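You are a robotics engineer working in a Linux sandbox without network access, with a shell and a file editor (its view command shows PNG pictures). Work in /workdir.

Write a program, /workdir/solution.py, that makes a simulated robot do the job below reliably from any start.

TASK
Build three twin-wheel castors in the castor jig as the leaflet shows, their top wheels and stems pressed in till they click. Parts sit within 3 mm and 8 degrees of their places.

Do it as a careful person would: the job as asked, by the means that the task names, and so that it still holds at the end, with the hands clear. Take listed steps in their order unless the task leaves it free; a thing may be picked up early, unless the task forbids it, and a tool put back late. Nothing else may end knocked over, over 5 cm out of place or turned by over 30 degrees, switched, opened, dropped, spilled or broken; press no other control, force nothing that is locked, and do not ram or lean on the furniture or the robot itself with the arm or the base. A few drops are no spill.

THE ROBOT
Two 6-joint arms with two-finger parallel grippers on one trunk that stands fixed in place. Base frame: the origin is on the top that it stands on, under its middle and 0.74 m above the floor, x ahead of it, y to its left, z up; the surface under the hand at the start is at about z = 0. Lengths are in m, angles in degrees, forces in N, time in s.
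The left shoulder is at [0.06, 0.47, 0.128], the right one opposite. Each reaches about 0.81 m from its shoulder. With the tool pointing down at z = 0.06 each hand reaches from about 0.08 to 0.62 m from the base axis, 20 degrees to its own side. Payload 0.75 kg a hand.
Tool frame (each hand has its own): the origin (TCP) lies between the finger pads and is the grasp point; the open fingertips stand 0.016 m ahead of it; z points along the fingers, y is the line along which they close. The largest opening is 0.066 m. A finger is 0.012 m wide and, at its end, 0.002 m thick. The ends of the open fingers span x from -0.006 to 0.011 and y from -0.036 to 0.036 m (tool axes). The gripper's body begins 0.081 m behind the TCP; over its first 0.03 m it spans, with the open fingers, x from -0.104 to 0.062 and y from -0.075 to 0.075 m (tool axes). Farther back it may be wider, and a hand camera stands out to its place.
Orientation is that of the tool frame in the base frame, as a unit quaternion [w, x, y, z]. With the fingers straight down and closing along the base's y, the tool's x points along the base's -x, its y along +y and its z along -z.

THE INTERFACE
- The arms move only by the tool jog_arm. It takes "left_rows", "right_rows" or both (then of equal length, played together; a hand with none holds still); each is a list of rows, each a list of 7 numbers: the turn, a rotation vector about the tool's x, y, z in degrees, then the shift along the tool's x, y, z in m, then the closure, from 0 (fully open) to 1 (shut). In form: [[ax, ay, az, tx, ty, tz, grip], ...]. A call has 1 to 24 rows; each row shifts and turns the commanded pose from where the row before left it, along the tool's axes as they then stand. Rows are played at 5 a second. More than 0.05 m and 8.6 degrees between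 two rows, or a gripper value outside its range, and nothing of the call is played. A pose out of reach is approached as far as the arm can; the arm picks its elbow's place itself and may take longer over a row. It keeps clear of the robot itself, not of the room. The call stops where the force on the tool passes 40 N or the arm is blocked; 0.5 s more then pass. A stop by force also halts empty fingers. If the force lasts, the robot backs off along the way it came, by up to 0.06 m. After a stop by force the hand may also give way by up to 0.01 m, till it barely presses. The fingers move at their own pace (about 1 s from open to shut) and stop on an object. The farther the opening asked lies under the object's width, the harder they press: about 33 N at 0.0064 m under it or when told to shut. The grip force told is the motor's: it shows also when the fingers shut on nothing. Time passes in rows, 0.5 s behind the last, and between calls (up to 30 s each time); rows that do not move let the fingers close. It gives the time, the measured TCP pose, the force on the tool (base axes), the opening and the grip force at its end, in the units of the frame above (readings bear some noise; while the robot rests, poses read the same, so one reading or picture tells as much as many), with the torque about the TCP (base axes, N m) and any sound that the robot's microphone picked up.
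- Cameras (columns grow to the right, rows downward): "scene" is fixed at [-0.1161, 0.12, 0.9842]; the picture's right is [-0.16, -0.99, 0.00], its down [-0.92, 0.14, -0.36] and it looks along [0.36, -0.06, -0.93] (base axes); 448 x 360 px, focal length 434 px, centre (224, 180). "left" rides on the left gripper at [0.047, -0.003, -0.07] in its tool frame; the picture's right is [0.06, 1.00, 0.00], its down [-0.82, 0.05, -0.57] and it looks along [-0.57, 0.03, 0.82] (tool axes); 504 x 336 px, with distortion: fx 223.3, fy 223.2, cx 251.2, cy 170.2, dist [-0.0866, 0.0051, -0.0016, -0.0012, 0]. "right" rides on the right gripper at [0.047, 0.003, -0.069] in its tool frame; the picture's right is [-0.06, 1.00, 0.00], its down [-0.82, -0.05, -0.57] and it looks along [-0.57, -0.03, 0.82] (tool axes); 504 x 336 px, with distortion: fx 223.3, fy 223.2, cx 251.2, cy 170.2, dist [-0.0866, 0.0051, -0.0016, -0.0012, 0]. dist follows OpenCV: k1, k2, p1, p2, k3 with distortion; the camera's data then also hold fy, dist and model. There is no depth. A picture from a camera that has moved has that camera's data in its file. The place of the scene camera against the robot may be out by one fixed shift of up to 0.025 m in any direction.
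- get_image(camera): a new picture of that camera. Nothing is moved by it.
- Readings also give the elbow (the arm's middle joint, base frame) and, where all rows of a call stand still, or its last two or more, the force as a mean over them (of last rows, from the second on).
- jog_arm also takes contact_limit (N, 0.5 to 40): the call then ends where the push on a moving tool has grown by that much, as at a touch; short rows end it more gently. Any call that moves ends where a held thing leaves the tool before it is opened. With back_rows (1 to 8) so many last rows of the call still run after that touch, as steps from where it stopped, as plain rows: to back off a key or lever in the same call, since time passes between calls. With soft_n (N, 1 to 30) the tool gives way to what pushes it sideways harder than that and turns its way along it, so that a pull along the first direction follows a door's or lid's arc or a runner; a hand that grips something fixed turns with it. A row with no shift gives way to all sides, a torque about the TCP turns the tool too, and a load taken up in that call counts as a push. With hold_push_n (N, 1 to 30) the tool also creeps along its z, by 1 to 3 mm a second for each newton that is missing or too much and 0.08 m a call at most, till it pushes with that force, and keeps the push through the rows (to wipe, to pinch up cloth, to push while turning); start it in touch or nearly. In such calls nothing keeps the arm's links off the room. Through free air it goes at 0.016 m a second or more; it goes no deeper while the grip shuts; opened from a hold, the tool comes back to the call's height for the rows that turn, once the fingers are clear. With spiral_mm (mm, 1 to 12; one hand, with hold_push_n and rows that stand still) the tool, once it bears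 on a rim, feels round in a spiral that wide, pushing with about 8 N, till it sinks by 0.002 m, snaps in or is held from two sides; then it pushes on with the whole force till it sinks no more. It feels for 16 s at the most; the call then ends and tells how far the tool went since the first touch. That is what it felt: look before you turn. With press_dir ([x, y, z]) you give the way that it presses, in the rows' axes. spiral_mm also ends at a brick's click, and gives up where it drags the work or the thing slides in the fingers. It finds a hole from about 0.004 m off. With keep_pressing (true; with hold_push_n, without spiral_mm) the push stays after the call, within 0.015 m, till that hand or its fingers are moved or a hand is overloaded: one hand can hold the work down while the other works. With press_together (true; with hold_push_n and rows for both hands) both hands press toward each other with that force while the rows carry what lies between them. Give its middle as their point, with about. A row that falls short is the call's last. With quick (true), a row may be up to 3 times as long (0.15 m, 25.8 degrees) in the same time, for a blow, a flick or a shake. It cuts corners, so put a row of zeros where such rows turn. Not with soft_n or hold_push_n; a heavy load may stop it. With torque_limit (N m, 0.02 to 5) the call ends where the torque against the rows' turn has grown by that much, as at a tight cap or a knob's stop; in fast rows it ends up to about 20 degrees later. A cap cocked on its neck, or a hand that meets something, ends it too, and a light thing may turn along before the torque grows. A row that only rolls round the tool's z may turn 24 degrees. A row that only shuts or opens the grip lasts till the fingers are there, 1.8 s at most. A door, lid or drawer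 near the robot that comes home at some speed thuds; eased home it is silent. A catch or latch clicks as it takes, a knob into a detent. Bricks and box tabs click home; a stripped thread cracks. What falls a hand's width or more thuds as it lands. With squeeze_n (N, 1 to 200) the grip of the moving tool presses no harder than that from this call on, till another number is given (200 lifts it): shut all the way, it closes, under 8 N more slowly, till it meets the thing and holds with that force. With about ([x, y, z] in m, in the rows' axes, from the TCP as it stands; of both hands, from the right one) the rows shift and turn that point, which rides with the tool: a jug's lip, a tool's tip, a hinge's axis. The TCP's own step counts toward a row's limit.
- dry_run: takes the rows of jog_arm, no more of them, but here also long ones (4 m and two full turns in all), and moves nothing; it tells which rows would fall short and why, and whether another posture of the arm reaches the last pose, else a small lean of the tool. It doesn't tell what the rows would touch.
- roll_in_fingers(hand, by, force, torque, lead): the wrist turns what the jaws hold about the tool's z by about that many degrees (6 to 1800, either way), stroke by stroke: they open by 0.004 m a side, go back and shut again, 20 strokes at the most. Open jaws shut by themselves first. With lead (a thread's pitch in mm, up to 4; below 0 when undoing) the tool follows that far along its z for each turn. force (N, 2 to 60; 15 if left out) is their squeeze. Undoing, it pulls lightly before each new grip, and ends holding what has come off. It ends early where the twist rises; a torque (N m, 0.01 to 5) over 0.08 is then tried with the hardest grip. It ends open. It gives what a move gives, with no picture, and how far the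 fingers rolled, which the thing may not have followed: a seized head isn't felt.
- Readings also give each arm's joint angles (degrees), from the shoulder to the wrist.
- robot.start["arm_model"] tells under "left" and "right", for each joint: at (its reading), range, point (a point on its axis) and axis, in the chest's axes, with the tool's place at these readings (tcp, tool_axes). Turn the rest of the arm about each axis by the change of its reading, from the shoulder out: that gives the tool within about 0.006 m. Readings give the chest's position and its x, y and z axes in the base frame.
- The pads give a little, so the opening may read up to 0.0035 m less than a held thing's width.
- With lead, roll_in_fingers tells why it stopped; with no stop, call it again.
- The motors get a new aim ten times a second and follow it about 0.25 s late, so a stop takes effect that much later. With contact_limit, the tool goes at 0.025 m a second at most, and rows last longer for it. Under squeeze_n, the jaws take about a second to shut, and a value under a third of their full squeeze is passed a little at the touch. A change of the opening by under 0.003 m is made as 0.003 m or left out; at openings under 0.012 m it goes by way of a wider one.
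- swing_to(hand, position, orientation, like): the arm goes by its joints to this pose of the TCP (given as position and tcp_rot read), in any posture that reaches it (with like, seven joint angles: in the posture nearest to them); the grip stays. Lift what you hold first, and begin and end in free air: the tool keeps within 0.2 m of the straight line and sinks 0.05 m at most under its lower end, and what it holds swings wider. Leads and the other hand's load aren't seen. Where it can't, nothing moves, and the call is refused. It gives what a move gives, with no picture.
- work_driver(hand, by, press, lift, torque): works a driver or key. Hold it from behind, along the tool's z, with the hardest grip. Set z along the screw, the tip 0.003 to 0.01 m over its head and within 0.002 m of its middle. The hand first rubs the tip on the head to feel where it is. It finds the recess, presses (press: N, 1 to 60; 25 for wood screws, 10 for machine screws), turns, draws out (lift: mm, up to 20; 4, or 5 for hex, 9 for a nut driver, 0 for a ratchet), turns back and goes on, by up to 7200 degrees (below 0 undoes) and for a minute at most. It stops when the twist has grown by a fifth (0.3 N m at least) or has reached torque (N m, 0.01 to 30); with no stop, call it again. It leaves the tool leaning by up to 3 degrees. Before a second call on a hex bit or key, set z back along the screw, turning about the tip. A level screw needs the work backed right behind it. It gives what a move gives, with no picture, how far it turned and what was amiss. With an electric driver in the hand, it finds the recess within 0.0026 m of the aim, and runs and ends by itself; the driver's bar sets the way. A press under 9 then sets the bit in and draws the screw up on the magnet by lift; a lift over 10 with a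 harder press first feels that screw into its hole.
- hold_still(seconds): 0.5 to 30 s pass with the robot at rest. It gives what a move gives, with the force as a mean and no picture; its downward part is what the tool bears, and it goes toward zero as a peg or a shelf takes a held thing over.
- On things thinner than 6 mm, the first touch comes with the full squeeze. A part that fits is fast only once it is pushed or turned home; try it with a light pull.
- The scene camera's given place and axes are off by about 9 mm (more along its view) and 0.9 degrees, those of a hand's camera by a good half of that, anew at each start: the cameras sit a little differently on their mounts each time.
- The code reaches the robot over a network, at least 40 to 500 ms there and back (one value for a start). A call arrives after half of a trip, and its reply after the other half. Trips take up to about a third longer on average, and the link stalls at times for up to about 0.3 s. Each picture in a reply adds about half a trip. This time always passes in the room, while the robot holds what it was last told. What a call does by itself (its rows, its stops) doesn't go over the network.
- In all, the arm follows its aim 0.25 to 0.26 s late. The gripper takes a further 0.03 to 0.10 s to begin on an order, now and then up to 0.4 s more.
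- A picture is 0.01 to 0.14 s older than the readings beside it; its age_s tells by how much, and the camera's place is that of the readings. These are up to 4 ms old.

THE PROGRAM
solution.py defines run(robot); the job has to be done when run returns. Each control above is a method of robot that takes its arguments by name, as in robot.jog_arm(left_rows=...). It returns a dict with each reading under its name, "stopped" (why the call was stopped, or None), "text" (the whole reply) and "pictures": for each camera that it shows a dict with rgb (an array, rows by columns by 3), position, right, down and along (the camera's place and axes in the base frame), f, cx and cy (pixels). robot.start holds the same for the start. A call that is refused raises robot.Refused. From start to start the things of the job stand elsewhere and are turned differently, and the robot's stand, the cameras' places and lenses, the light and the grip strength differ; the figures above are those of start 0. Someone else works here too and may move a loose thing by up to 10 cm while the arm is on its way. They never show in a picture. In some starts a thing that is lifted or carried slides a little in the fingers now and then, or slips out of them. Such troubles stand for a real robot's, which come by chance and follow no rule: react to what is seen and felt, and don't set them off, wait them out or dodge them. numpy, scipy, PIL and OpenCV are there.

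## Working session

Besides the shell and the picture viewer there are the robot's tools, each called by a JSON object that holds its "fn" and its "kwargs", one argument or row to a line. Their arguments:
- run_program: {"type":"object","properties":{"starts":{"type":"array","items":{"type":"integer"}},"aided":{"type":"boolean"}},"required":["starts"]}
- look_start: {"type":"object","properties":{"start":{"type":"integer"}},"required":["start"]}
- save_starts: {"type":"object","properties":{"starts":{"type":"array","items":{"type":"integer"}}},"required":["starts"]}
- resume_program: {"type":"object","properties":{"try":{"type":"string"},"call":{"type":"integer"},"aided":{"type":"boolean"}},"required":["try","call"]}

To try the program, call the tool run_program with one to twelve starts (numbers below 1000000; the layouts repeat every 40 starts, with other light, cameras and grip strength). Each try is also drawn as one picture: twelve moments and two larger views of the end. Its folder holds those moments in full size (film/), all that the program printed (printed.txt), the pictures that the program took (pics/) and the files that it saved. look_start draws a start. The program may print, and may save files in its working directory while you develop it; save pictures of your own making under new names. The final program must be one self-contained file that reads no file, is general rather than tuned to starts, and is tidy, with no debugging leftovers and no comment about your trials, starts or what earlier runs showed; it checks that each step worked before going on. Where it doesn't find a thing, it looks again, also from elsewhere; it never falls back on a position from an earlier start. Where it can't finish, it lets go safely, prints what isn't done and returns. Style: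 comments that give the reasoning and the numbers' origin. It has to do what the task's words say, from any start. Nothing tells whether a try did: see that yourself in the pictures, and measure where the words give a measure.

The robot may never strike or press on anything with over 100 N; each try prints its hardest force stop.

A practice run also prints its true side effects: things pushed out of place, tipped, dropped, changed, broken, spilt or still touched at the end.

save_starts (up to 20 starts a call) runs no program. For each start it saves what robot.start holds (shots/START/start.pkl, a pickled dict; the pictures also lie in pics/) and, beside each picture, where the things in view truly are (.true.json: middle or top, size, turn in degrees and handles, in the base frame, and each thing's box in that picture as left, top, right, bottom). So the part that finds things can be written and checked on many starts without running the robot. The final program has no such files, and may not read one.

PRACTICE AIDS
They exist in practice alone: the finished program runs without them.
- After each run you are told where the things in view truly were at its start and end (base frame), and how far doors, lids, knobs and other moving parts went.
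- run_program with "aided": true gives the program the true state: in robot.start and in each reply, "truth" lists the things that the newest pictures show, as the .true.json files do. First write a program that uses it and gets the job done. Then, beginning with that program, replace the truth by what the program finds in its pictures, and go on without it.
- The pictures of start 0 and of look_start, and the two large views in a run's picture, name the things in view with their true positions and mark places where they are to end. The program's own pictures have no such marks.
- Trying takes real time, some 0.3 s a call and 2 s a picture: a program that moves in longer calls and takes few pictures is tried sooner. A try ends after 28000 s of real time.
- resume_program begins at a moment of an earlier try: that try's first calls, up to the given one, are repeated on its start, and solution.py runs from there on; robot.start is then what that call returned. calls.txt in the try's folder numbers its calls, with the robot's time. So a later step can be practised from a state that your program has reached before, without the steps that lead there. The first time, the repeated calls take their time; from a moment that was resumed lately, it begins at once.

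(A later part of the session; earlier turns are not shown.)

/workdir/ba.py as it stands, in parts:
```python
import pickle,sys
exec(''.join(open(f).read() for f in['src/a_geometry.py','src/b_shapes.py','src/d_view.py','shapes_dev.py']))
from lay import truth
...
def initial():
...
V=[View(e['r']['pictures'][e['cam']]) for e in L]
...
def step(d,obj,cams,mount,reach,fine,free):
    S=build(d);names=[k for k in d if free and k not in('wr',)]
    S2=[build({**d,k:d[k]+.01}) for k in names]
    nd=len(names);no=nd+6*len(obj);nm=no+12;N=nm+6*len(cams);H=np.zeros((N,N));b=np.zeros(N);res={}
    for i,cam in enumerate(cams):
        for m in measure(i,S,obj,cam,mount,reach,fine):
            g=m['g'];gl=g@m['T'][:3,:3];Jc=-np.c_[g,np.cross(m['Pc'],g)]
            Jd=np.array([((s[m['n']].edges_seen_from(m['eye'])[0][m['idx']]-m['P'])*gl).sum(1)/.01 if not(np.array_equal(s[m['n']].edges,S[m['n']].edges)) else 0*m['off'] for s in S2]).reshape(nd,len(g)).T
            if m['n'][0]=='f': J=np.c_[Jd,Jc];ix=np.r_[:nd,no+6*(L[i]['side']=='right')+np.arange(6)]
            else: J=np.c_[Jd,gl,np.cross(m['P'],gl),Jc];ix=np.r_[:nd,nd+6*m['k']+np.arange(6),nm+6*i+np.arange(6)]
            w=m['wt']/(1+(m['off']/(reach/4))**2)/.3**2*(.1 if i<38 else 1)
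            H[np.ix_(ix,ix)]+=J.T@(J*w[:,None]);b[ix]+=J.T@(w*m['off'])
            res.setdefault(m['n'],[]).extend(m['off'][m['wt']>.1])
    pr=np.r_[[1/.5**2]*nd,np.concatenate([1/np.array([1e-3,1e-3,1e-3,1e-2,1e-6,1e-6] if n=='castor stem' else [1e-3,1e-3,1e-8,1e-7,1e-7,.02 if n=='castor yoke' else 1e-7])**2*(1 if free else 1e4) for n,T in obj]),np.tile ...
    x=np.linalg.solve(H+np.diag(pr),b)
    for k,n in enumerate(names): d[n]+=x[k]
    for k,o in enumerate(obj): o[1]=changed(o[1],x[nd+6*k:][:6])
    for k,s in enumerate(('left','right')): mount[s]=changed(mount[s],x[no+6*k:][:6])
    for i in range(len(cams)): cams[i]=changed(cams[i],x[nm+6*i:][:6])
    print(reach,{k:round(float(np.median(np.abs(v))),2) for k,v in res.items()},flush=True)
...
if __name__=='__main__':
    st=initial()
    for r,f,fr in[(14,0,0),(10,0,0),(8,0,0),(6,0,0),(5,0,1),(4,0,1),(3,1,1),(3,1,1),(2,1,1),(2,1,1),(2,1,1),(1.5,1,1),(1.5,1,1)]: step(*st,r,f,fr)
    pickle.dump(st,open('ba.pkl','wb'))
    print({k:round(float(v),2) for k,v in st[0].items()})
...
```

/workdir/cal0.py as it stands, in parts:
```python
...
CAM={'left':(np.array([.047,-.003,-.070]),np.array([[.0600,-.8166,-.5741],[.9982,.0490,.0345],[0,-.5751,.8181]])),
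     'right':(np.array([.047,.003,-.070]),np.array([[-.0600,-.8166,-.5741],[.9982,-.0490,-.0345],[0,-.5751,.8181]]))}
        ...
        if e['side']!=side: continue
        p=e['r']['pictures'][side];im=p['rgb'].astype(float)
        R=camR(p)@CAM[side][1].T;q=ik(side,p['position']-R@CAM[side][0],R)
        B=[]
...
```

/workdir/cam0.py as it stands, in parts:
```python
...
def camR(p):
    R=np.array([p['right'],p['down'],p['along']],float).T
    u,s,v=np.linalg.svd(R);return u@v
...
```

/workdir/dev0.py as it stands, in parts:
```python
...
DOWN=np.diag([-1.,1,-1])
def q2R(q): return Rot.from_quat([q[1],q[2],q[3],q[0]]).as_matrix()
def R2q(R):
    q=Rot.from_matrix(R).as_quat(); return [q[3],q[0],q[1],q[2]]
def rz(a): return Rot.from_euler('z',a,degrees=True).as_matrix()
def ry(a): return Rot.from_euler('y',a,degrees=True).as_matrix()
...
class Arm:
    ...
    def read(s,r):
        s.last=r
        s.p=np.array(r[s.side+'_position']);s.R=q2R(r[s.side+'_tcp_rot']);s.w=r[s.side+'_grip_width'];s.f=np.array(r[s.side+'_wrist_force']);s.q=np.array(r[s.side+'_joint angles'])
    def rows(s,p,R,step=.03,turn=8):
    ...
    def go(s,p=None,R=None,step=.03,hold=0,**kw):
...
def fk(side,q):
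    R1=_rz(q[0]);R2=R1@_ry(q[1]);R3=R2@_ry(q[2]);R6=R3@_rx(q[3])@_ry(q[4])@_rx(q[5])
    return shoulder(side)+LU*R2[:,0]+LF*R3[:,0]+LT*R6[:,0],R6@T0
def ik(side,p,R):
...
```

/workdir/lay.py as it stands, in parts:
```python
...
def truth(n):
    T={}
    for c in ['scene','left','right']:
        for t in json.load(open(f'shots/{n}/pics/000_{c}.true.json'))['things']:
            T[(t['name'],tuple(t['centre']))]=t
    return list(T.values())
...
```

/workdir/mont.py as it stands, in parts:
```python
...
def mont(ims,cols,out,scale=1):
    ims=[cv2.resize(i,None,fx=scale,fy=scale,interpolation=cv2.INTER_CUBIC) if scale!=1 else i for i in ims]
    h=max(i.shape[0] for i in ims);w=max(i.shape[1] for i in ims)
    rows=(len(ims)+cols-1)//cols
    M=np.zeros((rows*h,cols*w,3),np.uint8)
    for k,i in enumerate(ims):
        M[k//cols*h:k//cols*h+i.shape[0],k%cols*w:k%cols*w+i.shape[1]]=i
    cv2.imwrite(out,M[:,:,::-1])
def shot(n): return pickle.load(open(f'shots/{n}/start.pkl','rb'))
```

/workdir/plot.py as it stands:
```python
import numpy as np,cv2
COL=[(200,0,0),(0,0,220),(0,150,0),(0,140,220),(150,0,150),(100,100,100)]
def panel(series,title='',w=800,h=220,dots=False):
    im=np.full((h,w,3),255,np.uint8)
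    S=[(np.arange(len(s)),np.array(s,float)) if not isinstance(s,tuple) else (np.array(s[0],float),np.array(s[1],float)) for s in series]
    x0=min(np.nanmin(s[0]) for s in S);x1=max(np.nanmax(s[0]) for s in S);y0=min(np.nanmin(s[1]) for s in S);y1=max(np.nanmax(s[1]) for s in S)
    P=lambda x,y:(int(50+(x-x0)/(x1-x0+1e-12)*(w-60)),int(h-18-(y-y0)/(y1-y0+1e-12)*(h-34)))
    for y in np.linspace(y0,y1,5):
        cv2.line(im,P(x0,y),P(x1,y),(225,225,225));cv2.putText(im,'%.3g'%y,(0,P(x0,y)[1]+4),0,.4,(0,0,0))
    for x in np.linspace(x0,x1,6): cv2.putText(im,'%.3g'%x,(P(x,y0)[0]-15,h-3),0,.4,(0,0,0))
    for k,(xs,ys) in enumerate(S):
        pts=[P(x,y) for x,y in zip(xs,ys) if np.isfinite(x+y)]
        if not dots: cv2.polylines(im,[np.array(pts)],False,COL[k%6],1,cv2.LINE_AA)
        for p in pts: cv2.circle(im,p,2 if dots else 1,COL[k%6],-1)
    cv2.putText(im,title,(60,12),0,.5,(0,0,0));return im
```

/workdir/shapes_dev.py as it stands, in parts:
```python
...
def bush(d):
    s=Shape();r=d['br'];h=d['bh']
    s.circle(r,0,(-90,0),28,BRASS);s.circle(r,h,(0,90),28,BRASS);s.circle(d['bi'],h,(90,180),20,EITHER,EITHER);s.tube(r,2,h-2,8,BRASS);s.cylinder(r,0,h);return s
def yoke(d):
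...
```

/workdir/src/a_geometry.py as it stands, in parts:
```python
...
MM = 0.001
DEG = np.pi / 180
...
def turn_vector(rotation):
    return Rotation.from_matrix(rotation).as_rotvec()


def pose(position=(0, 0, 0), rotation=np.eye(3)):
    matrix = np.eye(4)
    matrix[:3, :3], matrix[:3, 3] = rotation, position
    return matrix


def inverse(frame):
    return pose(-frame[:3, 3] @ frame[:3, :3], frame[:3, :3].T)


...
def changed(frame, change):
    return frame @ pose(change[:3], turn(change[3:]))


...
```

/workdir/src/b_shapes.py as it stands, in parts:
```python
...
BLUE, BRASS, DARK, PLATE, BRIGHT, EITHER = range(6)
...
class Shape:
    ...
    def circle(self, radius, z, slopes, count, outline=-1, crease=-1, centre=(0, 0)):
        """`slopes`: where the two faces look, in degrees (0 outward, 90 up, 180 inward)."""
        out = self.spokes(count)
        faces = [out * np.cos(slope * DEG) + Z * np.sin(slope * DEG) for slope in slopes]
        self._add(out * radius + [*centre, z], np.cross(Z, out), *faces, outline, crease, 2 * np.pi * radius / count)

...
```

View /workdir/v/a.png

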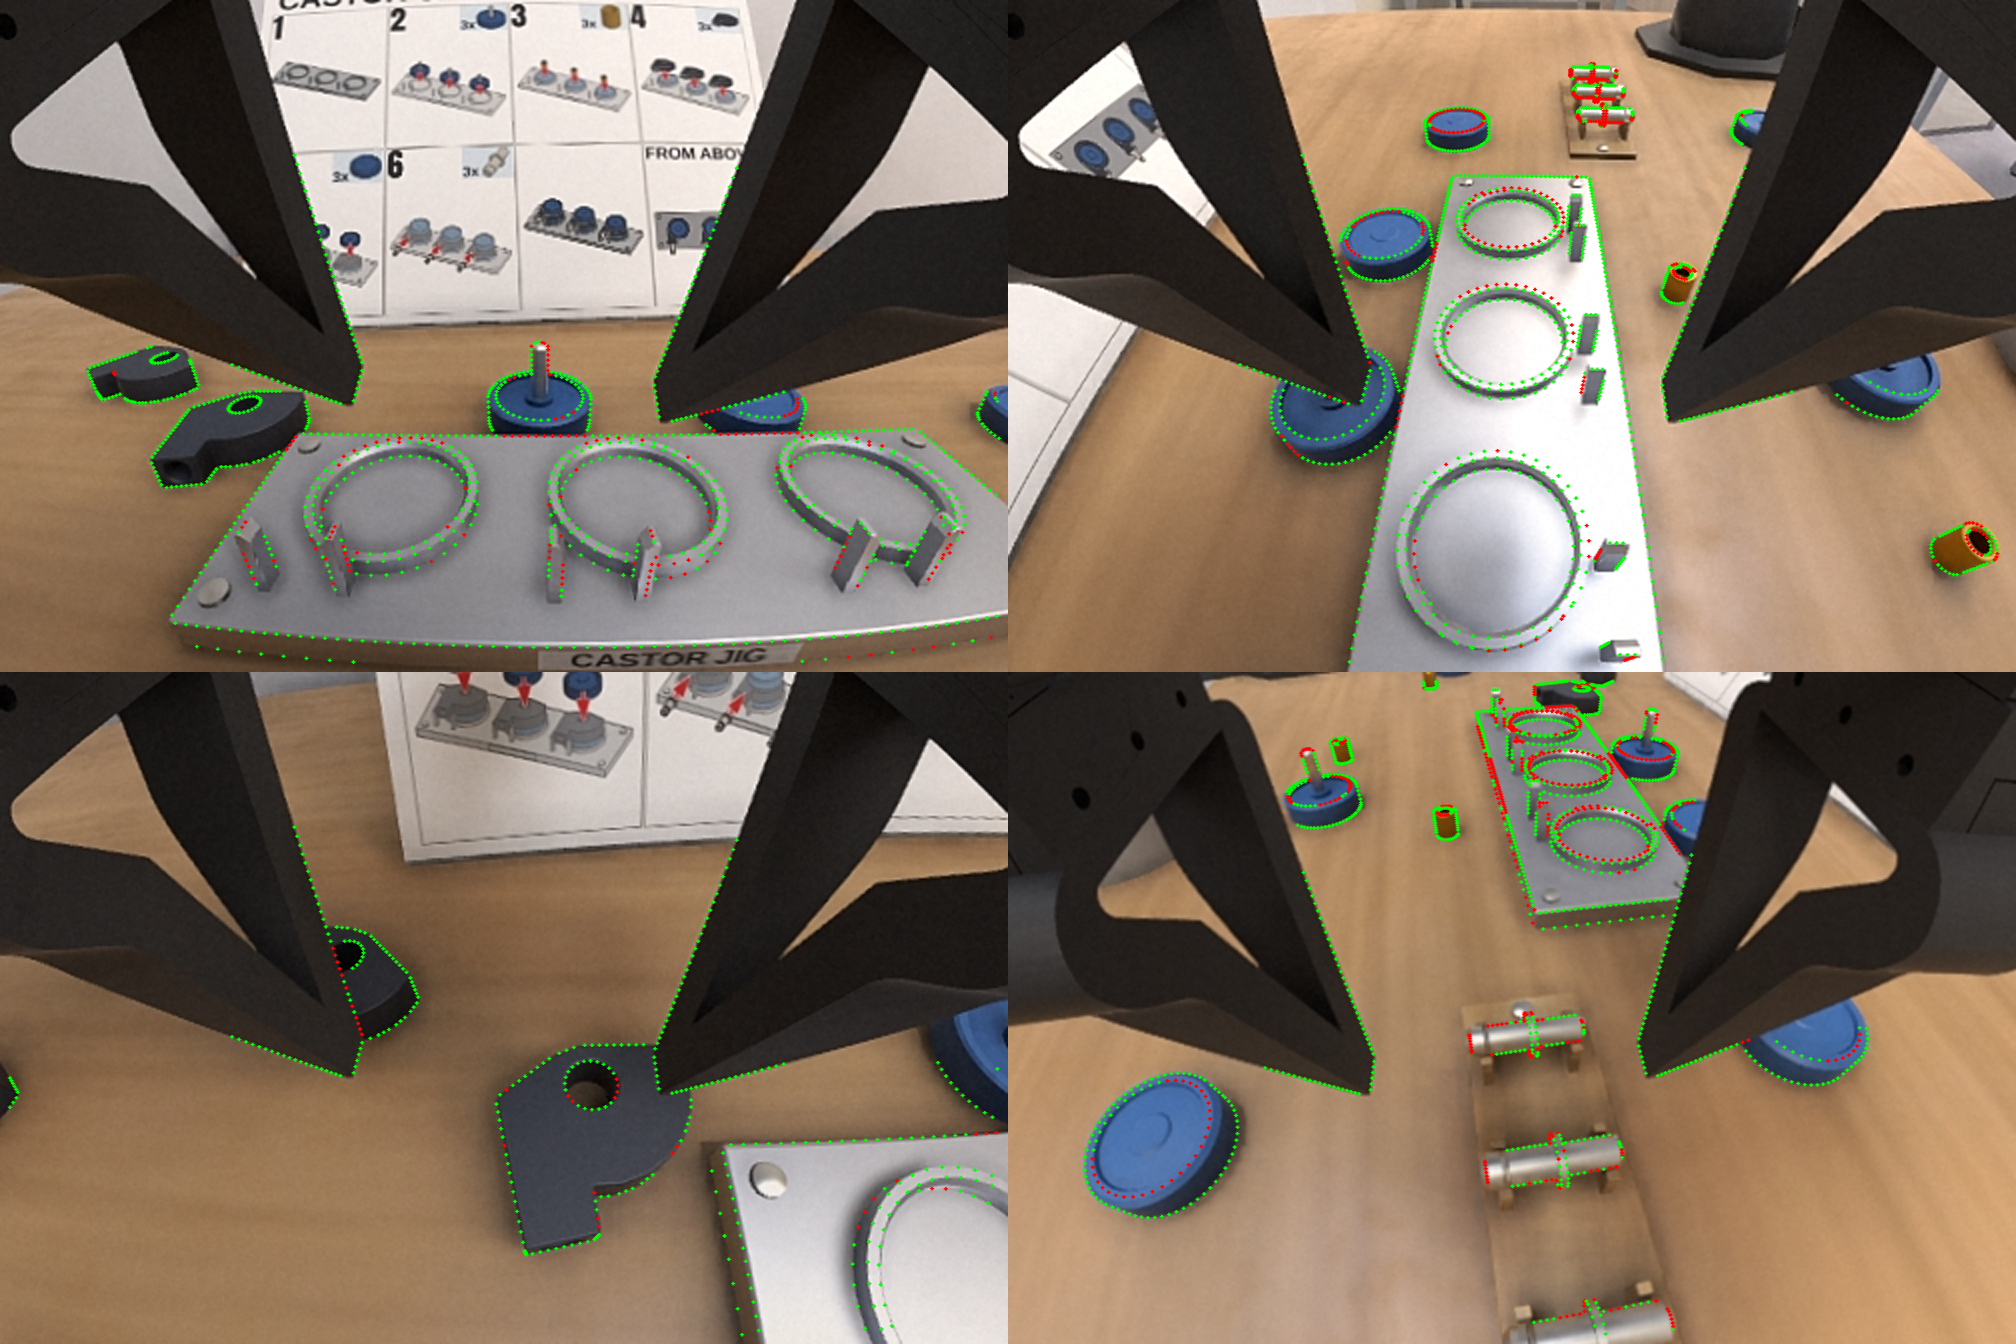

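```bash
cd /workdir && python3 - <<'E'
import re
s=open('shapes_dev.py').read()
s=s.replace("br=7,","bc=.6,bcb=.6,yz0=0,jz0=0,wz0=0,br=7,")
s=s.replace("s.circle(r,0,(-90,0),28,BRASS);s.circle(r,h,(0,90),28,BRASS);","c=d['bc'];b=d['bcb'];s.circle(r-b,0,(-90,-45),28,BRASS);s.circle(r,b,(-45,0),28,BRASS);s.circle(r,h-c,(0,45),28,BRASS);s.circle(r-c,h,(45,90),28,BRASS);")
open('shapes_dev.py','w').write(s)
s=open('ba.py').read()
s=s.replace("k not in('wr',)","k not in('jp',)")
s=s.replace("    st=initial()\n    for r,f,fr in[(14,0,0),(10,0,0),(8,0,0),(6,0,0),(5,0,1),(4,0,1),(3,1,1),(3,1,1),","    st=pickle.load(open('ba.pkl','rb'));k=85/st[0]['jp'];st[0].update({**D,**{n:v*k if n[0]!='f' else v for n,v in st[0].items()}})\n    for T in [o[1] for o in st[1]]+st[2]: T[:3,3]=(T[:3,3]-[.3,0,0])*k+[.3,0,0]\n    st[0].update(pz=37,sl=21,sch=1.5)\n    for r,f,fr in[").replace("open('ba.pkl','wb')","open('ba2.pkl','wb')")
open('ba.py','w').write(s)
E
export OMP_NUM_THREADS=1; python3 ba.py | tail -20
cat > kin1.py <<'E'
from ba import *
from dev0 import fk,ik
from plot import panel
from scipy.optimize import least_squares
d,obj,cams,mount=pickle.load(open('ba2.pkl','rb'))
ims=[]
for side in('left','right'):
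    I=[i for i,e in enumerate(L) if e['side']==side]
    M0=pose(CAM[side][0],Rotation.from_matrix(CAM[side][1]).as_matrix())
    Q=[]
    for i in I:
        T=V[i].told_pose@inverse(M0);Q.append(ik(side,T[:3,3],T[:3,:3]))
    def model(q,x):
        z=fk(side,q)[1][:,2];tip=z@[np.cos(q[0]),np.sin(q[0]),0];lat=z@[-np.sin(q[0]),np.cos(q[0]),0];m2=np.cos(q[1]+q[2])
        dq=x[:6]+[0,x[6]*(np.cos(q[1])+.5*m2+.15*tip-1),x[7]*(m2+.3*tip-1),x[18]*lat,x[8]*tip,0]
        p,R=fk(side,q+dq);return changed(pose(p+x[15:18],R)@M0,x[9:15])
    def res(x): return np.array([np.r_[(cams[i][:3,3]-model(q,x)[:3,3])/MM,turn_vector(cams[i][:3,:3]@model(q,x)[:3,:3].T)/DEG] for i,q in zip(I,Q)])
    W=np.array([.3 if i<38 else 1 for i in I])[:,None]*[1,1,1,3,3,3]
    x=least_squares(lambda x:np.r_[(res(x)*W).ravel(),x/np.r_[[.1]*9,[.02]*6,[.003]*3,.1]],np.zeros(19),x_scale=.01).x
    print(side,x[:9]/DEG,x[18]/DEG,x[9:12]/MM,x[12:15]/DEG,x[15:18]/MM);print('mount',changed(M0,x[9:15])[:3,3]/MM,'rms',res(x).std(0))
    r=res(x);ims+=[panel(list(r[:,:3].T),side+' mm',900),panel(list(r[:,3:].T),'deg',900)]
    Mx=changed(M0,x[9:15]);E=[]
    for i,q in zip(I,Q):
        T=cams[i]@inverse(Mx);E.append((ik(side,T[:3,3]-x[15:18],T[:3,:3])-q)/DEG)
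    E=np.array(E);ims+=[panel(list(E[:,:3].T),'dq012',900),panel(list(E[:,3:].T),'dq345',900)]
mont(ims,2,'v/a.png')
E
python3 kin1.py
```

```text
1.5 {'jig': 0.16, 'castor yoke': 0.1, 'axle wheel': 0.13, 'brass bush': 0.19, 'snap wheel': 0.18, 'f+': 0.05, 'f-': 0.06, 'castor stem': 0.23}
{'wr': 24.81, 'wch': 0.85, 'wcb': 0.83, 'awh': 14.13, 'swh': 13.52, 'pr': 3.9, 'ph': 41.07, 'pc': 1.17, 'wrec': 20.95, 'srec': 21.87, 'br': 6.82, 'bh': 15.66, 'bi': 4.49, 'yh': 15.2, 'yr': 27.81, 'yhole': 7.46, 'y0x': -37.72, 'y0y': 27.29, 'y1x': -37.77, 'y1y': 8.81, 'y2x': -26.86, 'y2y': 7.25, 'y3x': 7.13, 'y3y': -26.73, 'y4x': 12.88, 'y4y': -0.15, 'y5x': 11.3, 'y5y': 8.09, 'y6x': 1.82, 'y6y': 27.35, 'jx0': -49.8, 'jx1': 39.65, 'jy0': -139.65, 'jy1': 139.73, 'jh': 10.88, 'jp': 85.0, 'ro': 29.91, 'ri': 27.15, 'rib': 25.73, 'rh': 17.19, 'px0': -37.84, 'px1': -31.51, 'pya': 5.82, 'pyb': 7.63, 'pyc': 28.56, 'pyd': 32.0, 'pz': 35.22, 'sr': 4.75, 'sr2': 5.25, 'sc': 8.07, 'sc0': 0.64, 'sc1': 2.68, 'sl': 20.56, 'sch': 1.76, 'fa': 9.24, 'fb': -0.71, 'fay': 1.98, 'fby': 0.04, 'fcx': -16.52, 'fcy': 4.67, 'fdx': 15.03, 'fdy': 12.93, 'bc': 1.47, 'bcb': -0.27, 'yz0': 0.0, 'jz0': 0.0, 'wz0': 0.0}
jig [305.402  -0.155   0.   ] -0.0
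axle wheel [135.55    6.563   0.   ] -0.0
brass bush [217.974 -42.982  -0.   ] 0.0
castor yoke [361.474 174.004   0.   ] 12.0
axle wheel [372.996  30.589   0.   ] -0.0
brass bush [140.303  88.284  -0.   ] 0.0
castor yoke [411.691 258.539  -0.   ] -34.9
axle wheel [245.126 322.057   0.   ] 0.0
brass bush [216.839 265.787  -0.   ] 0.0
castor yoke [364.167 420.657  -0.   ] -20.8
snap wheel [374.492 -73.551  -0.   ] 0.0
castor stem [ 237.734 -214.465   20.586] 0.1
snap wheel [ 103.084 -230.193   -0.   ] 0.0
castor stem [ 237.723 -260.333   20.771] 0.2
snap wheel [ 351.252 -218.936   -0.   ] 0.0
castor stem [ 237.66  -305.15    20.858] -0.0
left [ 49.546  -3.185 -71.515] [-0.332  0.301  0.211]
right [ 55.085   2.088 -80.886] [-0.901 -0.064  0.329]
left [-0.536  0.15   0.272  2.259  0.903  0.534  0.036  0.411 -0.091] 0.12190779834954793 [ 0.199  1.501 -1.828] [0.564 0.137 0.121] [ 3.199 -3.56  -1.3  ]
mount [ 46.836  -2.791 -72.359] rms [0.16  0.219 0.312 0.043 0.097 0.043]
right [-0.399 -0.074  0.692  1.841 -3.455  3.872 -0.028  0.906 -0.603] -0.006805890267346794 [ -1.416   2.718 -13.487] [-0.068  0.012  0.202] [-8.124 -0.437  0.786]
mount [ 52.607   1.918 -82.597] rms [0.259 0.275 0.28  0.143 0.074 0.051]
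```

View /workdir/v/a.png

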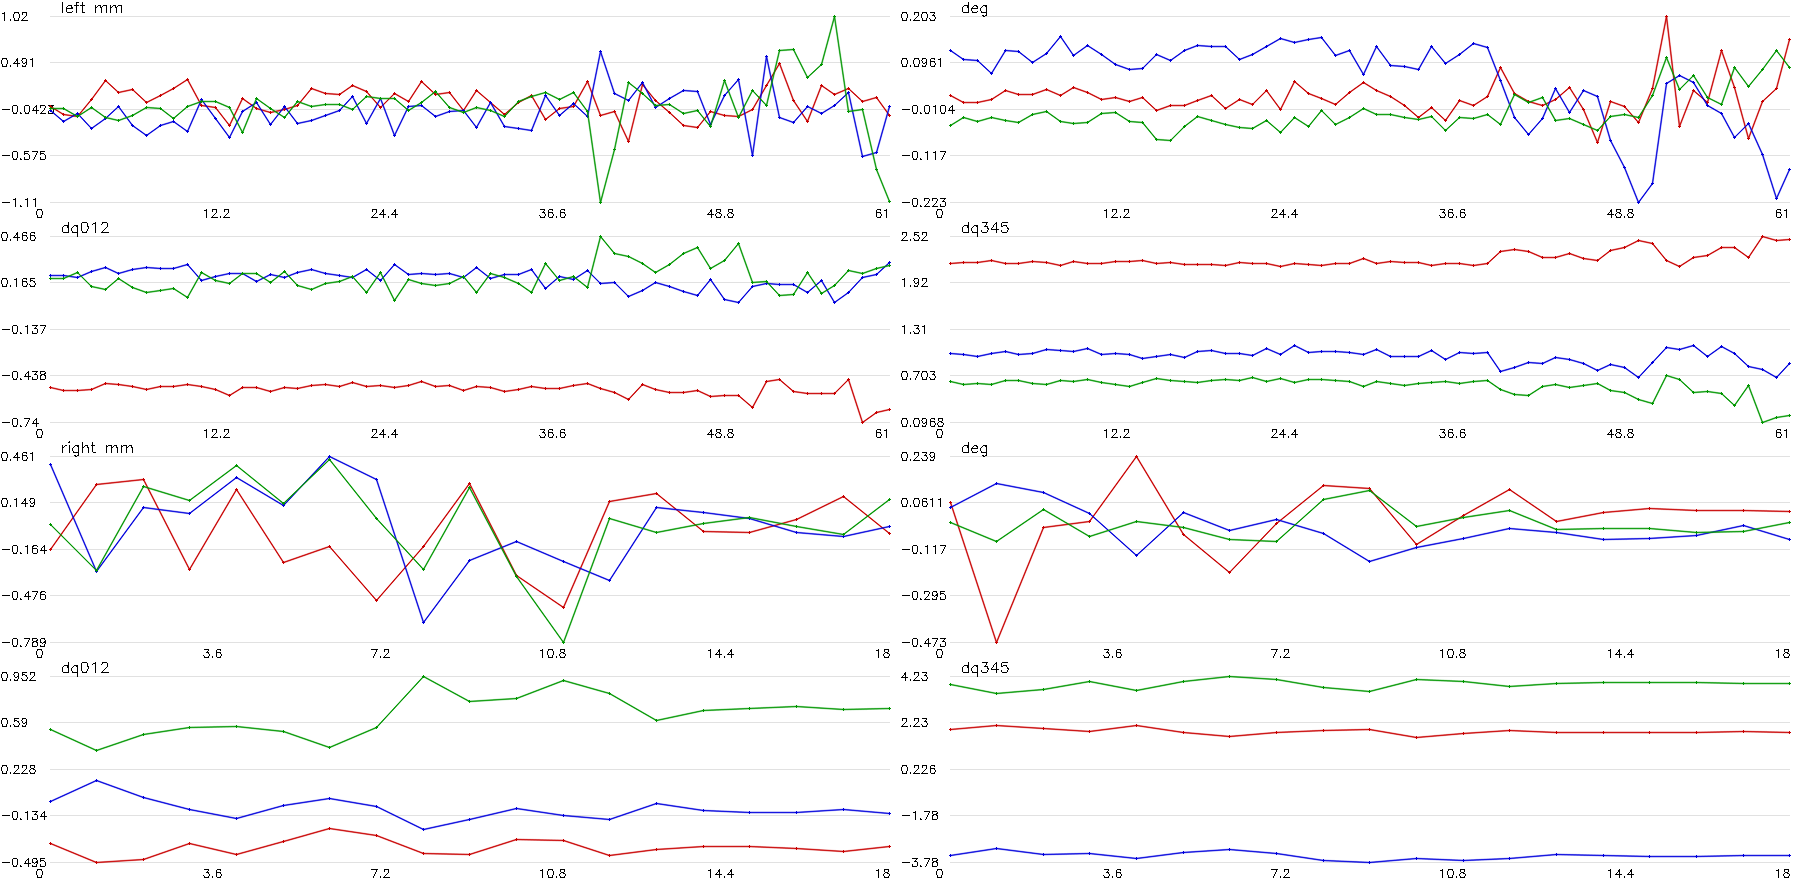

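```bash
cd /workdir && cat > kin2.py <<'E'
from cal0 import *
M=pickle.load(open('runs/005_start0/m.pkl','rb'))
def J(side,q):
    p,R=fk(side,q);o=[]
    for j in range(6):
        p2,R2=fk(side,q+np.eye(6)[j]*1e-6);o.append(np.r_[p2-p,Rot.from_matrix(R2@R.T).as_rotvec()]/1e-6)
    return np.array(o).T
def fuse(side,p,R,a):
    s=-1 if side=='left' else 1
    q=np.radians([s*a[0],a[1]-78.69,a[3]-11.31,s*a[4],a[5],s*a[6]])
    p0,R0=fk(side,q);W=np.r_[[1/1e-4]*3,[1/np.radians(.04)]*9]
    A=np.vstack([J(side,q),np.eye(6)]);b=np.r_[p-p0,Rot.from_matrix(R@R0.T).as_rotvec(),np.zeros(6)]
    d=np.linalg.lstsq(A*W[:,None],b*W,rcond=None)[0]
    return q+d,(A@d-b)*W
F=[fuse('left',m[3],m[4],m[7]) for m in M];qm=np.array([f[0] for f in F]);r=np.array([f[1] for f in F]);print(r.mean(0),r.std(0),sep='\n')
qc=np.array([ik('left',m[1],m[2]) for m in M])
A=[];b=[]
for q,c,m in zip(qm,qc,M):
    G=np.linalg.inv(J('left',q)).T;A.append(np.c_[G*(q-c),G[:,:3]][:3]);b.append(m[5])
A=np.vstack(A);b=np.concatenate(b);x=np.linalg.lstsq(A,b,rcond=None)[0];print('K',x,(A@x-b).std())
E=np.c_[np.degrees(qm-qc),np.ones(len(qm))];Wr=np.array([np.r_[m[5],m[6]] for m in M]);x=np.linalg.lstsq(E,Wr,rcond=None)[0];print(x,(E@x-Wr).std(0));print(np.linalg.inv(J('left',qm[0])))
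for side in('left','right'):
    D=[]
    for e in L:
        if e['side']!=side: continue
        l=e['last'];q=fuse(side,np.array(l[side+'_position']),q2R(l[side+'_tcp_rot']),l[side+'_joint angles'])[0];p,R=fk(side,q);c=e['r']['pictures'][side]
        D.append(np.r_[R.T@(c['position']-p)*1e3,np.degrees(Rot.from_matrix(CAM[side][1].T@R.T@camR(c)).as_rotvec())])
    print(side,np.mean(D,0),np.std(D,0))
    D=[]
    for n in range(40):
        l=shot(n);q=fuse(side,np.array(l[side+'_position']),q2R(l[side+'_tcp_rot']),l['arm_model'][side]['at'])[0];p,R=fk(side,q);c=l['pictures'][side]
        D.append(np.r_[R.T@(c['position']-p)*1e3,np.degrees(Rot.from_matrix(CAM[side][1].T@R.T@camR(c)).as_rotvec()),l['arm_model'][side]['point'][1],p])
    print(side,np.mean(D,0),np.std(D,0),np.min(D,0)[-3:],np.max(D,0)[-3:],sep='\n')
# gaps
G=[];H=[]
for n in range(40):
    T=truth(n);lf=[t for t in T if t['name']=='leaflet'][0];P=[t for t in T if t['name'] not in('leaflet','castor stem')]
    for a in P:
        l=rz(lf['yaw']+90).T@(np.array(a['centre'])-lf['centre']);g=np.hypot(max(abs(l[0])-.0965,0),max(abs(l[1])-.21,0));H.append((round(g,3),n,a['name'],l[:2].round(3).tolist()))
        for b in P:
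            if a['centre']<b['centre']: G.append((round(np.linalg.norm(np.subtract(a['centre'],b['centre'])[:2])-a['size'][0]/2-b['size'][0]/2,3),n,a['name'],b['name']))
print(sorted(G)[:6]);print(*sorted(H)[:14],sep='\n')
E
python3 kin2.py
```

```text
[ 0.6699 -0.8518 -0.079   0.5073  1.0088 -0.4885 -0.0026 -0.9831  0.9367  0.2776  0.5507 -0.5026]
[0.3465 0.5104 0.2689 0.8832 0.6724 0.5464 0.7298 0.7055 0.6425 0.5724 0.6001 0.5553]
K [  91.1632  144.5183  135.2812 2027.4003 -100.9501  -29.8251    0.1032   -2.1536   -1.0471] 1.8095534397918362
[[ 3.6408  0.8095  0.0864 -0.0818  0.0617 -0.1861]
 [ 4.106  -7.6432 -2.8557 -0.0356 -0.0207 -0.0012]
 [-7.6686 12.9706 -6.039  -0.1428 -0.0769 -0.0136]
 [ 0.4331  0.3802  0.4033 -0.1491 -0.4063 -0.0569]
 [-6.185  10.4214 -3.274   0.1107  0.0847 -0.0387]
 [-2.6567  1.6506 -0.7564  0.051  -0.1158 -0.1387]
 [ 0.029   0.8841  5.6618  0.098   0.0515  0.0339]] [1.4441 2.3777 0.7847 0.0615 0.0425 0.0314]
[[ 1.8055  1.0659 -0.     -0.2129  0.3605  0.0037]
 [ 1.78   -3.0151 -0.786   0.603   0.3565 -0.002 ]
 [-2.9003  4.9128 -2.1357 -0.9785 -0.5762  0.0033]
 [ 0.0168  0.0083  0.0018  0.5189 -0.8772 -0.0089]
 [ 1.1255 -1.8946  2.9216  1.2356  0.7297 -0.0041]
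 [ 1.7987  1.0696 -0.0088 -0.3301  0.5506 -0.9944]]
left [ 47.2585  -2.3981 -70.2078  -0.1033   0.0878  -0.0175] [0.3169 0.3291 0.176  0.0986 0.0518 0.0558]
left
[ 47.3343  -2.8078 -70.0886  -0.0275  -0.0018  -0.0284   0.06     0.47     0.       0.3192   0.1691   0.2517]
[0.5431 0.444  0.3902 0.0586 0.0588 0.0628 0.     0.     0.     0.0329 0.1059 0.0347]
[ 0.2691 -0.0035  0.2182]
[0.3958 0.4711 0.3278]
right [ 46.8609   2.8941 -69.207   -0.0464   0.0604  -0.0156] [0.2717 0.3091 0.1512 0.1281 0.0883 0.1   ]
right
[ 47.3835   2.7702 -69.7458  -0.0336   0.0257   0.0239   0.06    -0.47     0.       0.3228  -0.1404   0.2389]
[0.2202 0.2466 0.1976 0.0573 0.0626 0.065  0.     0.     0.     0.0276 0.1009 0.025 ]
[ 0.2704 -0.4357  0.2184]
[0.3836 0.0002 0.2987]
[(np.float64(0.019), 12, 'castor yoke', 'castor yoke'), (np.float64(0.019), 34, 'castor yoke', 'brass bush'), (np.float64(0.023), 6, 'brass bush', 'castor yoke'), (np.float64(0.025), 7, 'castor yoke', 'castor yoke'), (np.float64(0.025), 11, 'brass bush', 'castor yoke'), (np.float64(0.026), 27, 'axle wheel', 'brass bush')]
(np.float64(0.044), 17, 'brass bush', [-0.141, 0.136])
(np.float64(0.052), 12, 'brass bush', [-0.149, 0.086])
(np.float64(0.052), 34, 'castor yoke', [-0.14, 0.239])
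(np.float64(0.055), 17, 'snap wheel', [-0.152, 0.022])
(np.float64(0.055), 33, 'brass bush', [-0.108, 0.264])
(np.float64(0.058), 29, 'castor yoke', [-0.155, 0.131])
(np.float64(0.059), 10, 'castor yoke', [-0.155, 0.213])
(np.float64(0.059), 17, 'castor yoke', [-0.091, 0.269])
(np.float64(0.06), 5, 'axle wheel', [0.008, 0.27])
(np.float64(0.06), 7, 'brass bush', [-0.156, -0.085])
(np.float64(0.06), 34, 'snap wheel', [-0.127, -0.262])
(np.float64(0.061), 24, 'castor yoke', [-0.157, 0.044])
(np.float64(0.061), 26, 'brass bush', [-0.158, 0.066])
(np.float64(0.061), 34, 'axle wheel', [-0.158, 0.068])
```

```bash
cd /workdir && sed -n '1,/^F=/p' kin2.py > kin3.py && cat >> kin3.py <<'E'
for i,e in enumerate(L):
    if i%2 and i<34: continue
    side=e['side'];l=e['last'];p=np.array(l[side+'_position']);q=fuse(side,p,q2R(l[side+'_tcp_rot']),l[side+'_joint angles'])[0];c=e['r']['pictures'][side]
    R=camR(c)@CAM[side][1].T;p2=c['position']-R@(np.array([.0473,.0028*np.sign(CAM[side][0][1]),-.0699]));q2=ik(side,p2,R)
    print(i,e['tag'],((p2-p)*1e3).round(2),np.degrees(q2-q).round(2),l[side+'_joint angles'])
E
python3 kin3.py | head -48
```

```text
[ 0.6699 -0.8518 -0.079   0.5073  1.0088 -0.4885 -0.0026 -0.9831  0.9367  0.2776  0.5507 -0.5026]
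[0.3465 0.5104 0.2689 0.8832 0.6724 0.5464 0.7298 0.7055 0.6425 0.5724 0.6001 0.5553]
0 step [0.76 0.44 0.47] [ 0.04 -0.07  0.01  0.17  0.03 -0.11] [59.4, 26.2, 0.0, 77.0, 0.2, 77.7, 59.0]
2 step [0.53 0.77 0.59] [ 0.02 -0.12  0.08  0.2   0.05 -0.09] [58.9, 26.7, 0.0, 76.6, 0.2, 77.7, 58.6]
4 step [0.18 0.61 0.46] [-0.02 -0.14  0.14  0.19 -0.02 -0.12] [59.8, 26.6, 0.0, 77.8, 0.2, 77.4, 59.7]
6 step [0.17 0.8  0.2 ] [-0.02 -0.11  0.14  0.2   0.02 -0.16] [60.4, 25.9, 0.0, 79.0, 0.2, 77.1, 60.3]
8 step [0.58 1.05 0.51] [ 0.05 -0.14  0.14  0.16  0.03 -0.13] [59.7, 25.9, 0.0, 78.8, 0.1, 77.0, 59.4]
10 step [0.24 0.63 0.49] [-0.02 -0.15  0.14  0.18 -0.02 -0.12] [59.3, 25.3, 0.0, 79.5, 0.1, 76.9, 59.1]
12 step [0.72 0.29 0.55] [ 0.04 -0.03 -0.05  0.12  0.07 -0.05] [59.6, 26.4, 0.0, 76.9, 0.1, 78.0, 59.6]
14 step [0.2  0.86 0.74] [ 0.02 -0.13  0.06  0.12  0.11 -0.12] [59.9, 27.4, 0.0, 75.7, 0.1, 78.2, 59.9]
16 step [0.34 0.73 0.42] [ 0.01 -0.15  0.16  0.16 -0.01 -0.08] [59.9, 26.7, 0.0, 77.1, 0.1, 78.8, 59.6]
18 step [0.44 0.67 0.25] [ 0.01 -0.1   0.11  0.18 -0.01 -0.11] [59.8, 26.4, 0.0, 76.5, 0.1, 78.8, 59.6]
20 step [0.23 0.84 0.47] [ 0.01 -0.14  0.14  0.15  0.01 -0.1 ] [59.8, 26.4, 0.0, 78.4, 0.1, 76.3, 59.6]
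22 step [0.3  0.69 0.53] [-0.   -0.13  0.1   0.17  0.02 -0.13] [59.7, 26.5, 0.0, 79.2, 0.1, 76.1, 59.6]
24 step [0.43 0.43 0.59] [-0.   -0.11  0.05  0.18  0.01 -0.11] [59.7, 26.5, 0.0, 77.3, 0.1, 78.2, 59.6]
26 step [0.38 0.47 0.51] [-0.01 -0.07  0.03  0.19  0.06 -0.15] [59.6, 26.7, 0.0, 77.5, 0.1, 78.2, 59.5]
28 step [0.55 0.43 0.47] [ 0.02 -0.06 -0.01  0.15  0.06 -0.04] [59.4, 26.1, 0.0, 75.9, 0.1, 79.3, 59.3]
30 step [0.14 0.67 0.35] [-0.01 -0.15  0.18  0.15 -0.05 -0.1 ] [60.3, 25.8, 0.0, 79.7, 0.1, 76.5, 60.3]
32 step [0.34 0.33 0.63] [-0.   -0.08  0.02  0.15  0.06 -0.09] [59.7, 26.5, 0.0, 77.7, 0.1, 76.6, 59.5]
34 grip [0.09 0.79 0.24] [ 0.01 -0.14  0.19  0.13 -0.02 -0.1 ] [59.4, 28.3, 0.0, 74.1, 0.1, 79.0, 59.4]
35 grip [0.11 0.73 0.16] [-0.   -0.12  0.16  0.14 -0.02 -0.09] [59.4, 28.3, 0.0, 74.1, 0.1, 79.0, 59.5]
36 grip [0.33 0.39 0.18] [-0.02 -0.06  0.07  0.19  0.02 -0.09] [59.4, 28.4, 0.0, 74.0, 0.1, 79.0, 59.6]
37 grip [0.65 0.45 0.19] [ 0.   -0.06  0.07  0.21 -0.01 -0.07] [59.4, 28.4, 0.0, 74.0, 0.1, 79.0, 59.6]
38 grip [0.68 0.41 0.2 ] [ 0.   -0.04  0.02  0.22  0.04 -0.07] [59.4, 28.4, 0.0, 74.0, 0.1, 78.9, 59.6]
39 jig [0.14 0.49 0.59] [-0.03 -0.14  0.11  0.21  0.01 -0.15] [58.7, 23.8, 0.0, 82.2, 0.1, 75.8, 58.4]
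40 jig [0.45 0.5  0.65] [-0.03 -0.09  0.09  0.26  0.08 -0.24] [76.7, 21.7, 0.0, 91.1, -32.1, 64.5, 90.0]
41 jig [0.04 0.73 0.29] [-0.02 -0.11  0.12  0.19  0.05 -0.18] [65.4, 15.8, 0.0, 97.9, -8.9, 49.7, 25.1]
42 jig [0.41 0.65 0.16] [ 0.02 -0.11  0.13  0.16 -0.06 -0.08] [57.3, 19.7, 0.0, 88.3, 5.9, 65.4, -34.8]
43 jig [0.14 0.52 0.4 ] [ 0.01 -0.13  0.11  0.16 -0.05 -0.12] [52.6, 15.5, 0.0, 105.3, 34.9, 37.6, -61.6]
44 jig [ 0.36  0.77 -0.07] [ 0.01 -0.1   0.16  0.18 -0.02 -0.1 ] [59.4, 25.9, 0.0, 77.8, 0.0, 77.8, -79.8]
45 jig [0.4  0.56 0.27] [ 0.02 -0.08  0.07  0.13  0.04 -0.06] [59.5, 26.0, 0.0, 77.6, -0.1, 77.8, -119.8]
46 jig [0.57 0.53 0.36] [ 0.02 -0.09  0.08  0.17  0.02 -0.13] [59.5, 26.2, 0.0, 77.3, 0.0, 77.9, -30.8]
47 jig [0.54 0.66 0.7 ] [ 0.04 -0.12  0.05  0.15  0.04 -0.11] [59.6, 26.2, 0.0, 77.4, 0.0, 77.8, 104.1]
48 jig [0.16 0.7  0.22] [-0.01 -0.12  0.15  0.15  0.   -0.1 ] [60.5, 29.2, 0.0, 72.3, 0.0, 79.6, 150.3]
49 yoke [0.37 0.58 0.29] [ 0.01 -0.08  0.05  0.19  0.01 -0.14] [43.2, 17.5, 0.0, 98.6, 0.0, 65.4, 133.4]
50 yoke [0.08 0.49 0.59] [-0.03 -0.13  0.09  0.19  0.03 -0.17] [49.0, 17.4, 0.0, 99.2, -10.8, 66.0, 99.3]
51 yoke [0.25 0.81 0.2 ] [ 0.04 -0.11  0.13  0.14 -0.05 -0.1 ] [43.4, 16.6, 0.0, 100.1, 0.0, 65.3, 43.3]
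52 yoke [0.29 0.68 0.41] [ 0.   -0.09  0.1   0.23  0.09 -0.17] [61.5, 6.9, 0.0, 124.3, -47.2, 42.9, 95.2]
53 yoke [0.12 0.8  0.35] [ 0.03 -0.15  0.12  0.19 -0.01 -0.13] [43.0, 5.5, 0.0, 117.1, 0.9, 43.6, -2.8]
54 yoke [0.52 0.52 0.13] [ 0.03 -0.05  0.04  0.16 -0.02  0.07] [42.8, 15.9, 0.0, 100.2, 0.0, 65.1, -46.5]
55 yoke [0.71 0.52 0.22] [ 0.04 -0.04  0.01  0.18 -0.02 -0.07] [43.0, 16.0, 0.0, 100.1, -0.2, 65.2, -91.4]
56 yoke [0.16 0.71 0.51] [ 0.01 -0.12  0.06  0.18  0.05 -0.11] [43.0, 16.1, 0.0, 100.0, 0.0, 65.1, -137.1]
57 yoke [0.47 0.6  0.05] [ 0.05 -0.09  0.09  0.14 -0.11 -0.06] [32.7, 9.2, 0.0, 113.8, 21.9, 49.6, -70.6]
58 bush [0.03 0.53 0.22] [-0.08 -0.09  0.05  0.24  0.06 -0.2 ] [46.3, -13.3, 0.0, 132.8, 0.1, 61.2, -43.6]
59 bush [0.56 0.71 0.72] [ 0.11 -0.21  0.01  0.23  0.1  -0.07] [47.2, -31.0, 0.0, 149.5, -0.9, 42.2, 2.9]
60 bush [0.   0.65 0.49] [-0.05 -0.17  0.06  0.2   0.07 -0.18] [46.9, -13.9, 0.0, 133.6, 0.0, 61.5, 46.2]
61 bush [0.31 0.43 0.45] [-0.08 -0.07  0.03  0.24  0.15 -0.31] [65.7, -9.1, 0.0, 132.1, -19.8, 66.7, 120.1]
62 stem [ 0.3   0.32 -0.67] [ 0.01  0.02  0.13 -0.02 -0.34  0.02] [50.9, -6.8, 0.0, 127.7, 0.0, 59.4, 50.7]
```

```bash
cd /workdir && cat dev0.py > solution.py; cat >> solution.py <<'E'
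def run(robot):
    L=Arm(robot,'left');R=Arm(robot,'right')
    for A,s in((L,1),(R,-1)):
        A.cp=np.array([.28,.35*s,.2]);A.cR=DOWN
        robot.swing_to(hand=A.side,position=list(A.cp),orientation=R2q(DOWN))
    rng=np.random.default_rng(0);M=[]
    def rec(A,tag,q,**k):
        r=A.go(*fk(A.side,q),**k);M.append((A.side,tag,q,ik(A.side,A.p,A.R),A.f.copy(),np.array(r[A.side+'_torque']),r['time_s']))
    for A,s in((L,1),(R,-1)):
        for x,y,z,t in[(.25,.4,.15,0),(.25,.25,.1,0),(.25,.15,.12,20),(.25,.05,.1,0),(.25,-.05,.1,0),(.25,-.13,.1,20)]:
            q=ik(A.side,np.array([x,y*s,z]),rz(-60*s)@ry(-t)@DOWN)
            for g in(1,-1):
                rec(A,'far',q-g*np.radians(2.5));rec(A,g,q);rec(A,g*2,q);rec(A,g*3,q,hold=5)
        A.go([.28,.35*s,.2],DOWN)
    pickle.dump(M,open('m.pkl','wb'))
    print('\n'*3000)
E
```

```text
(no output)
```

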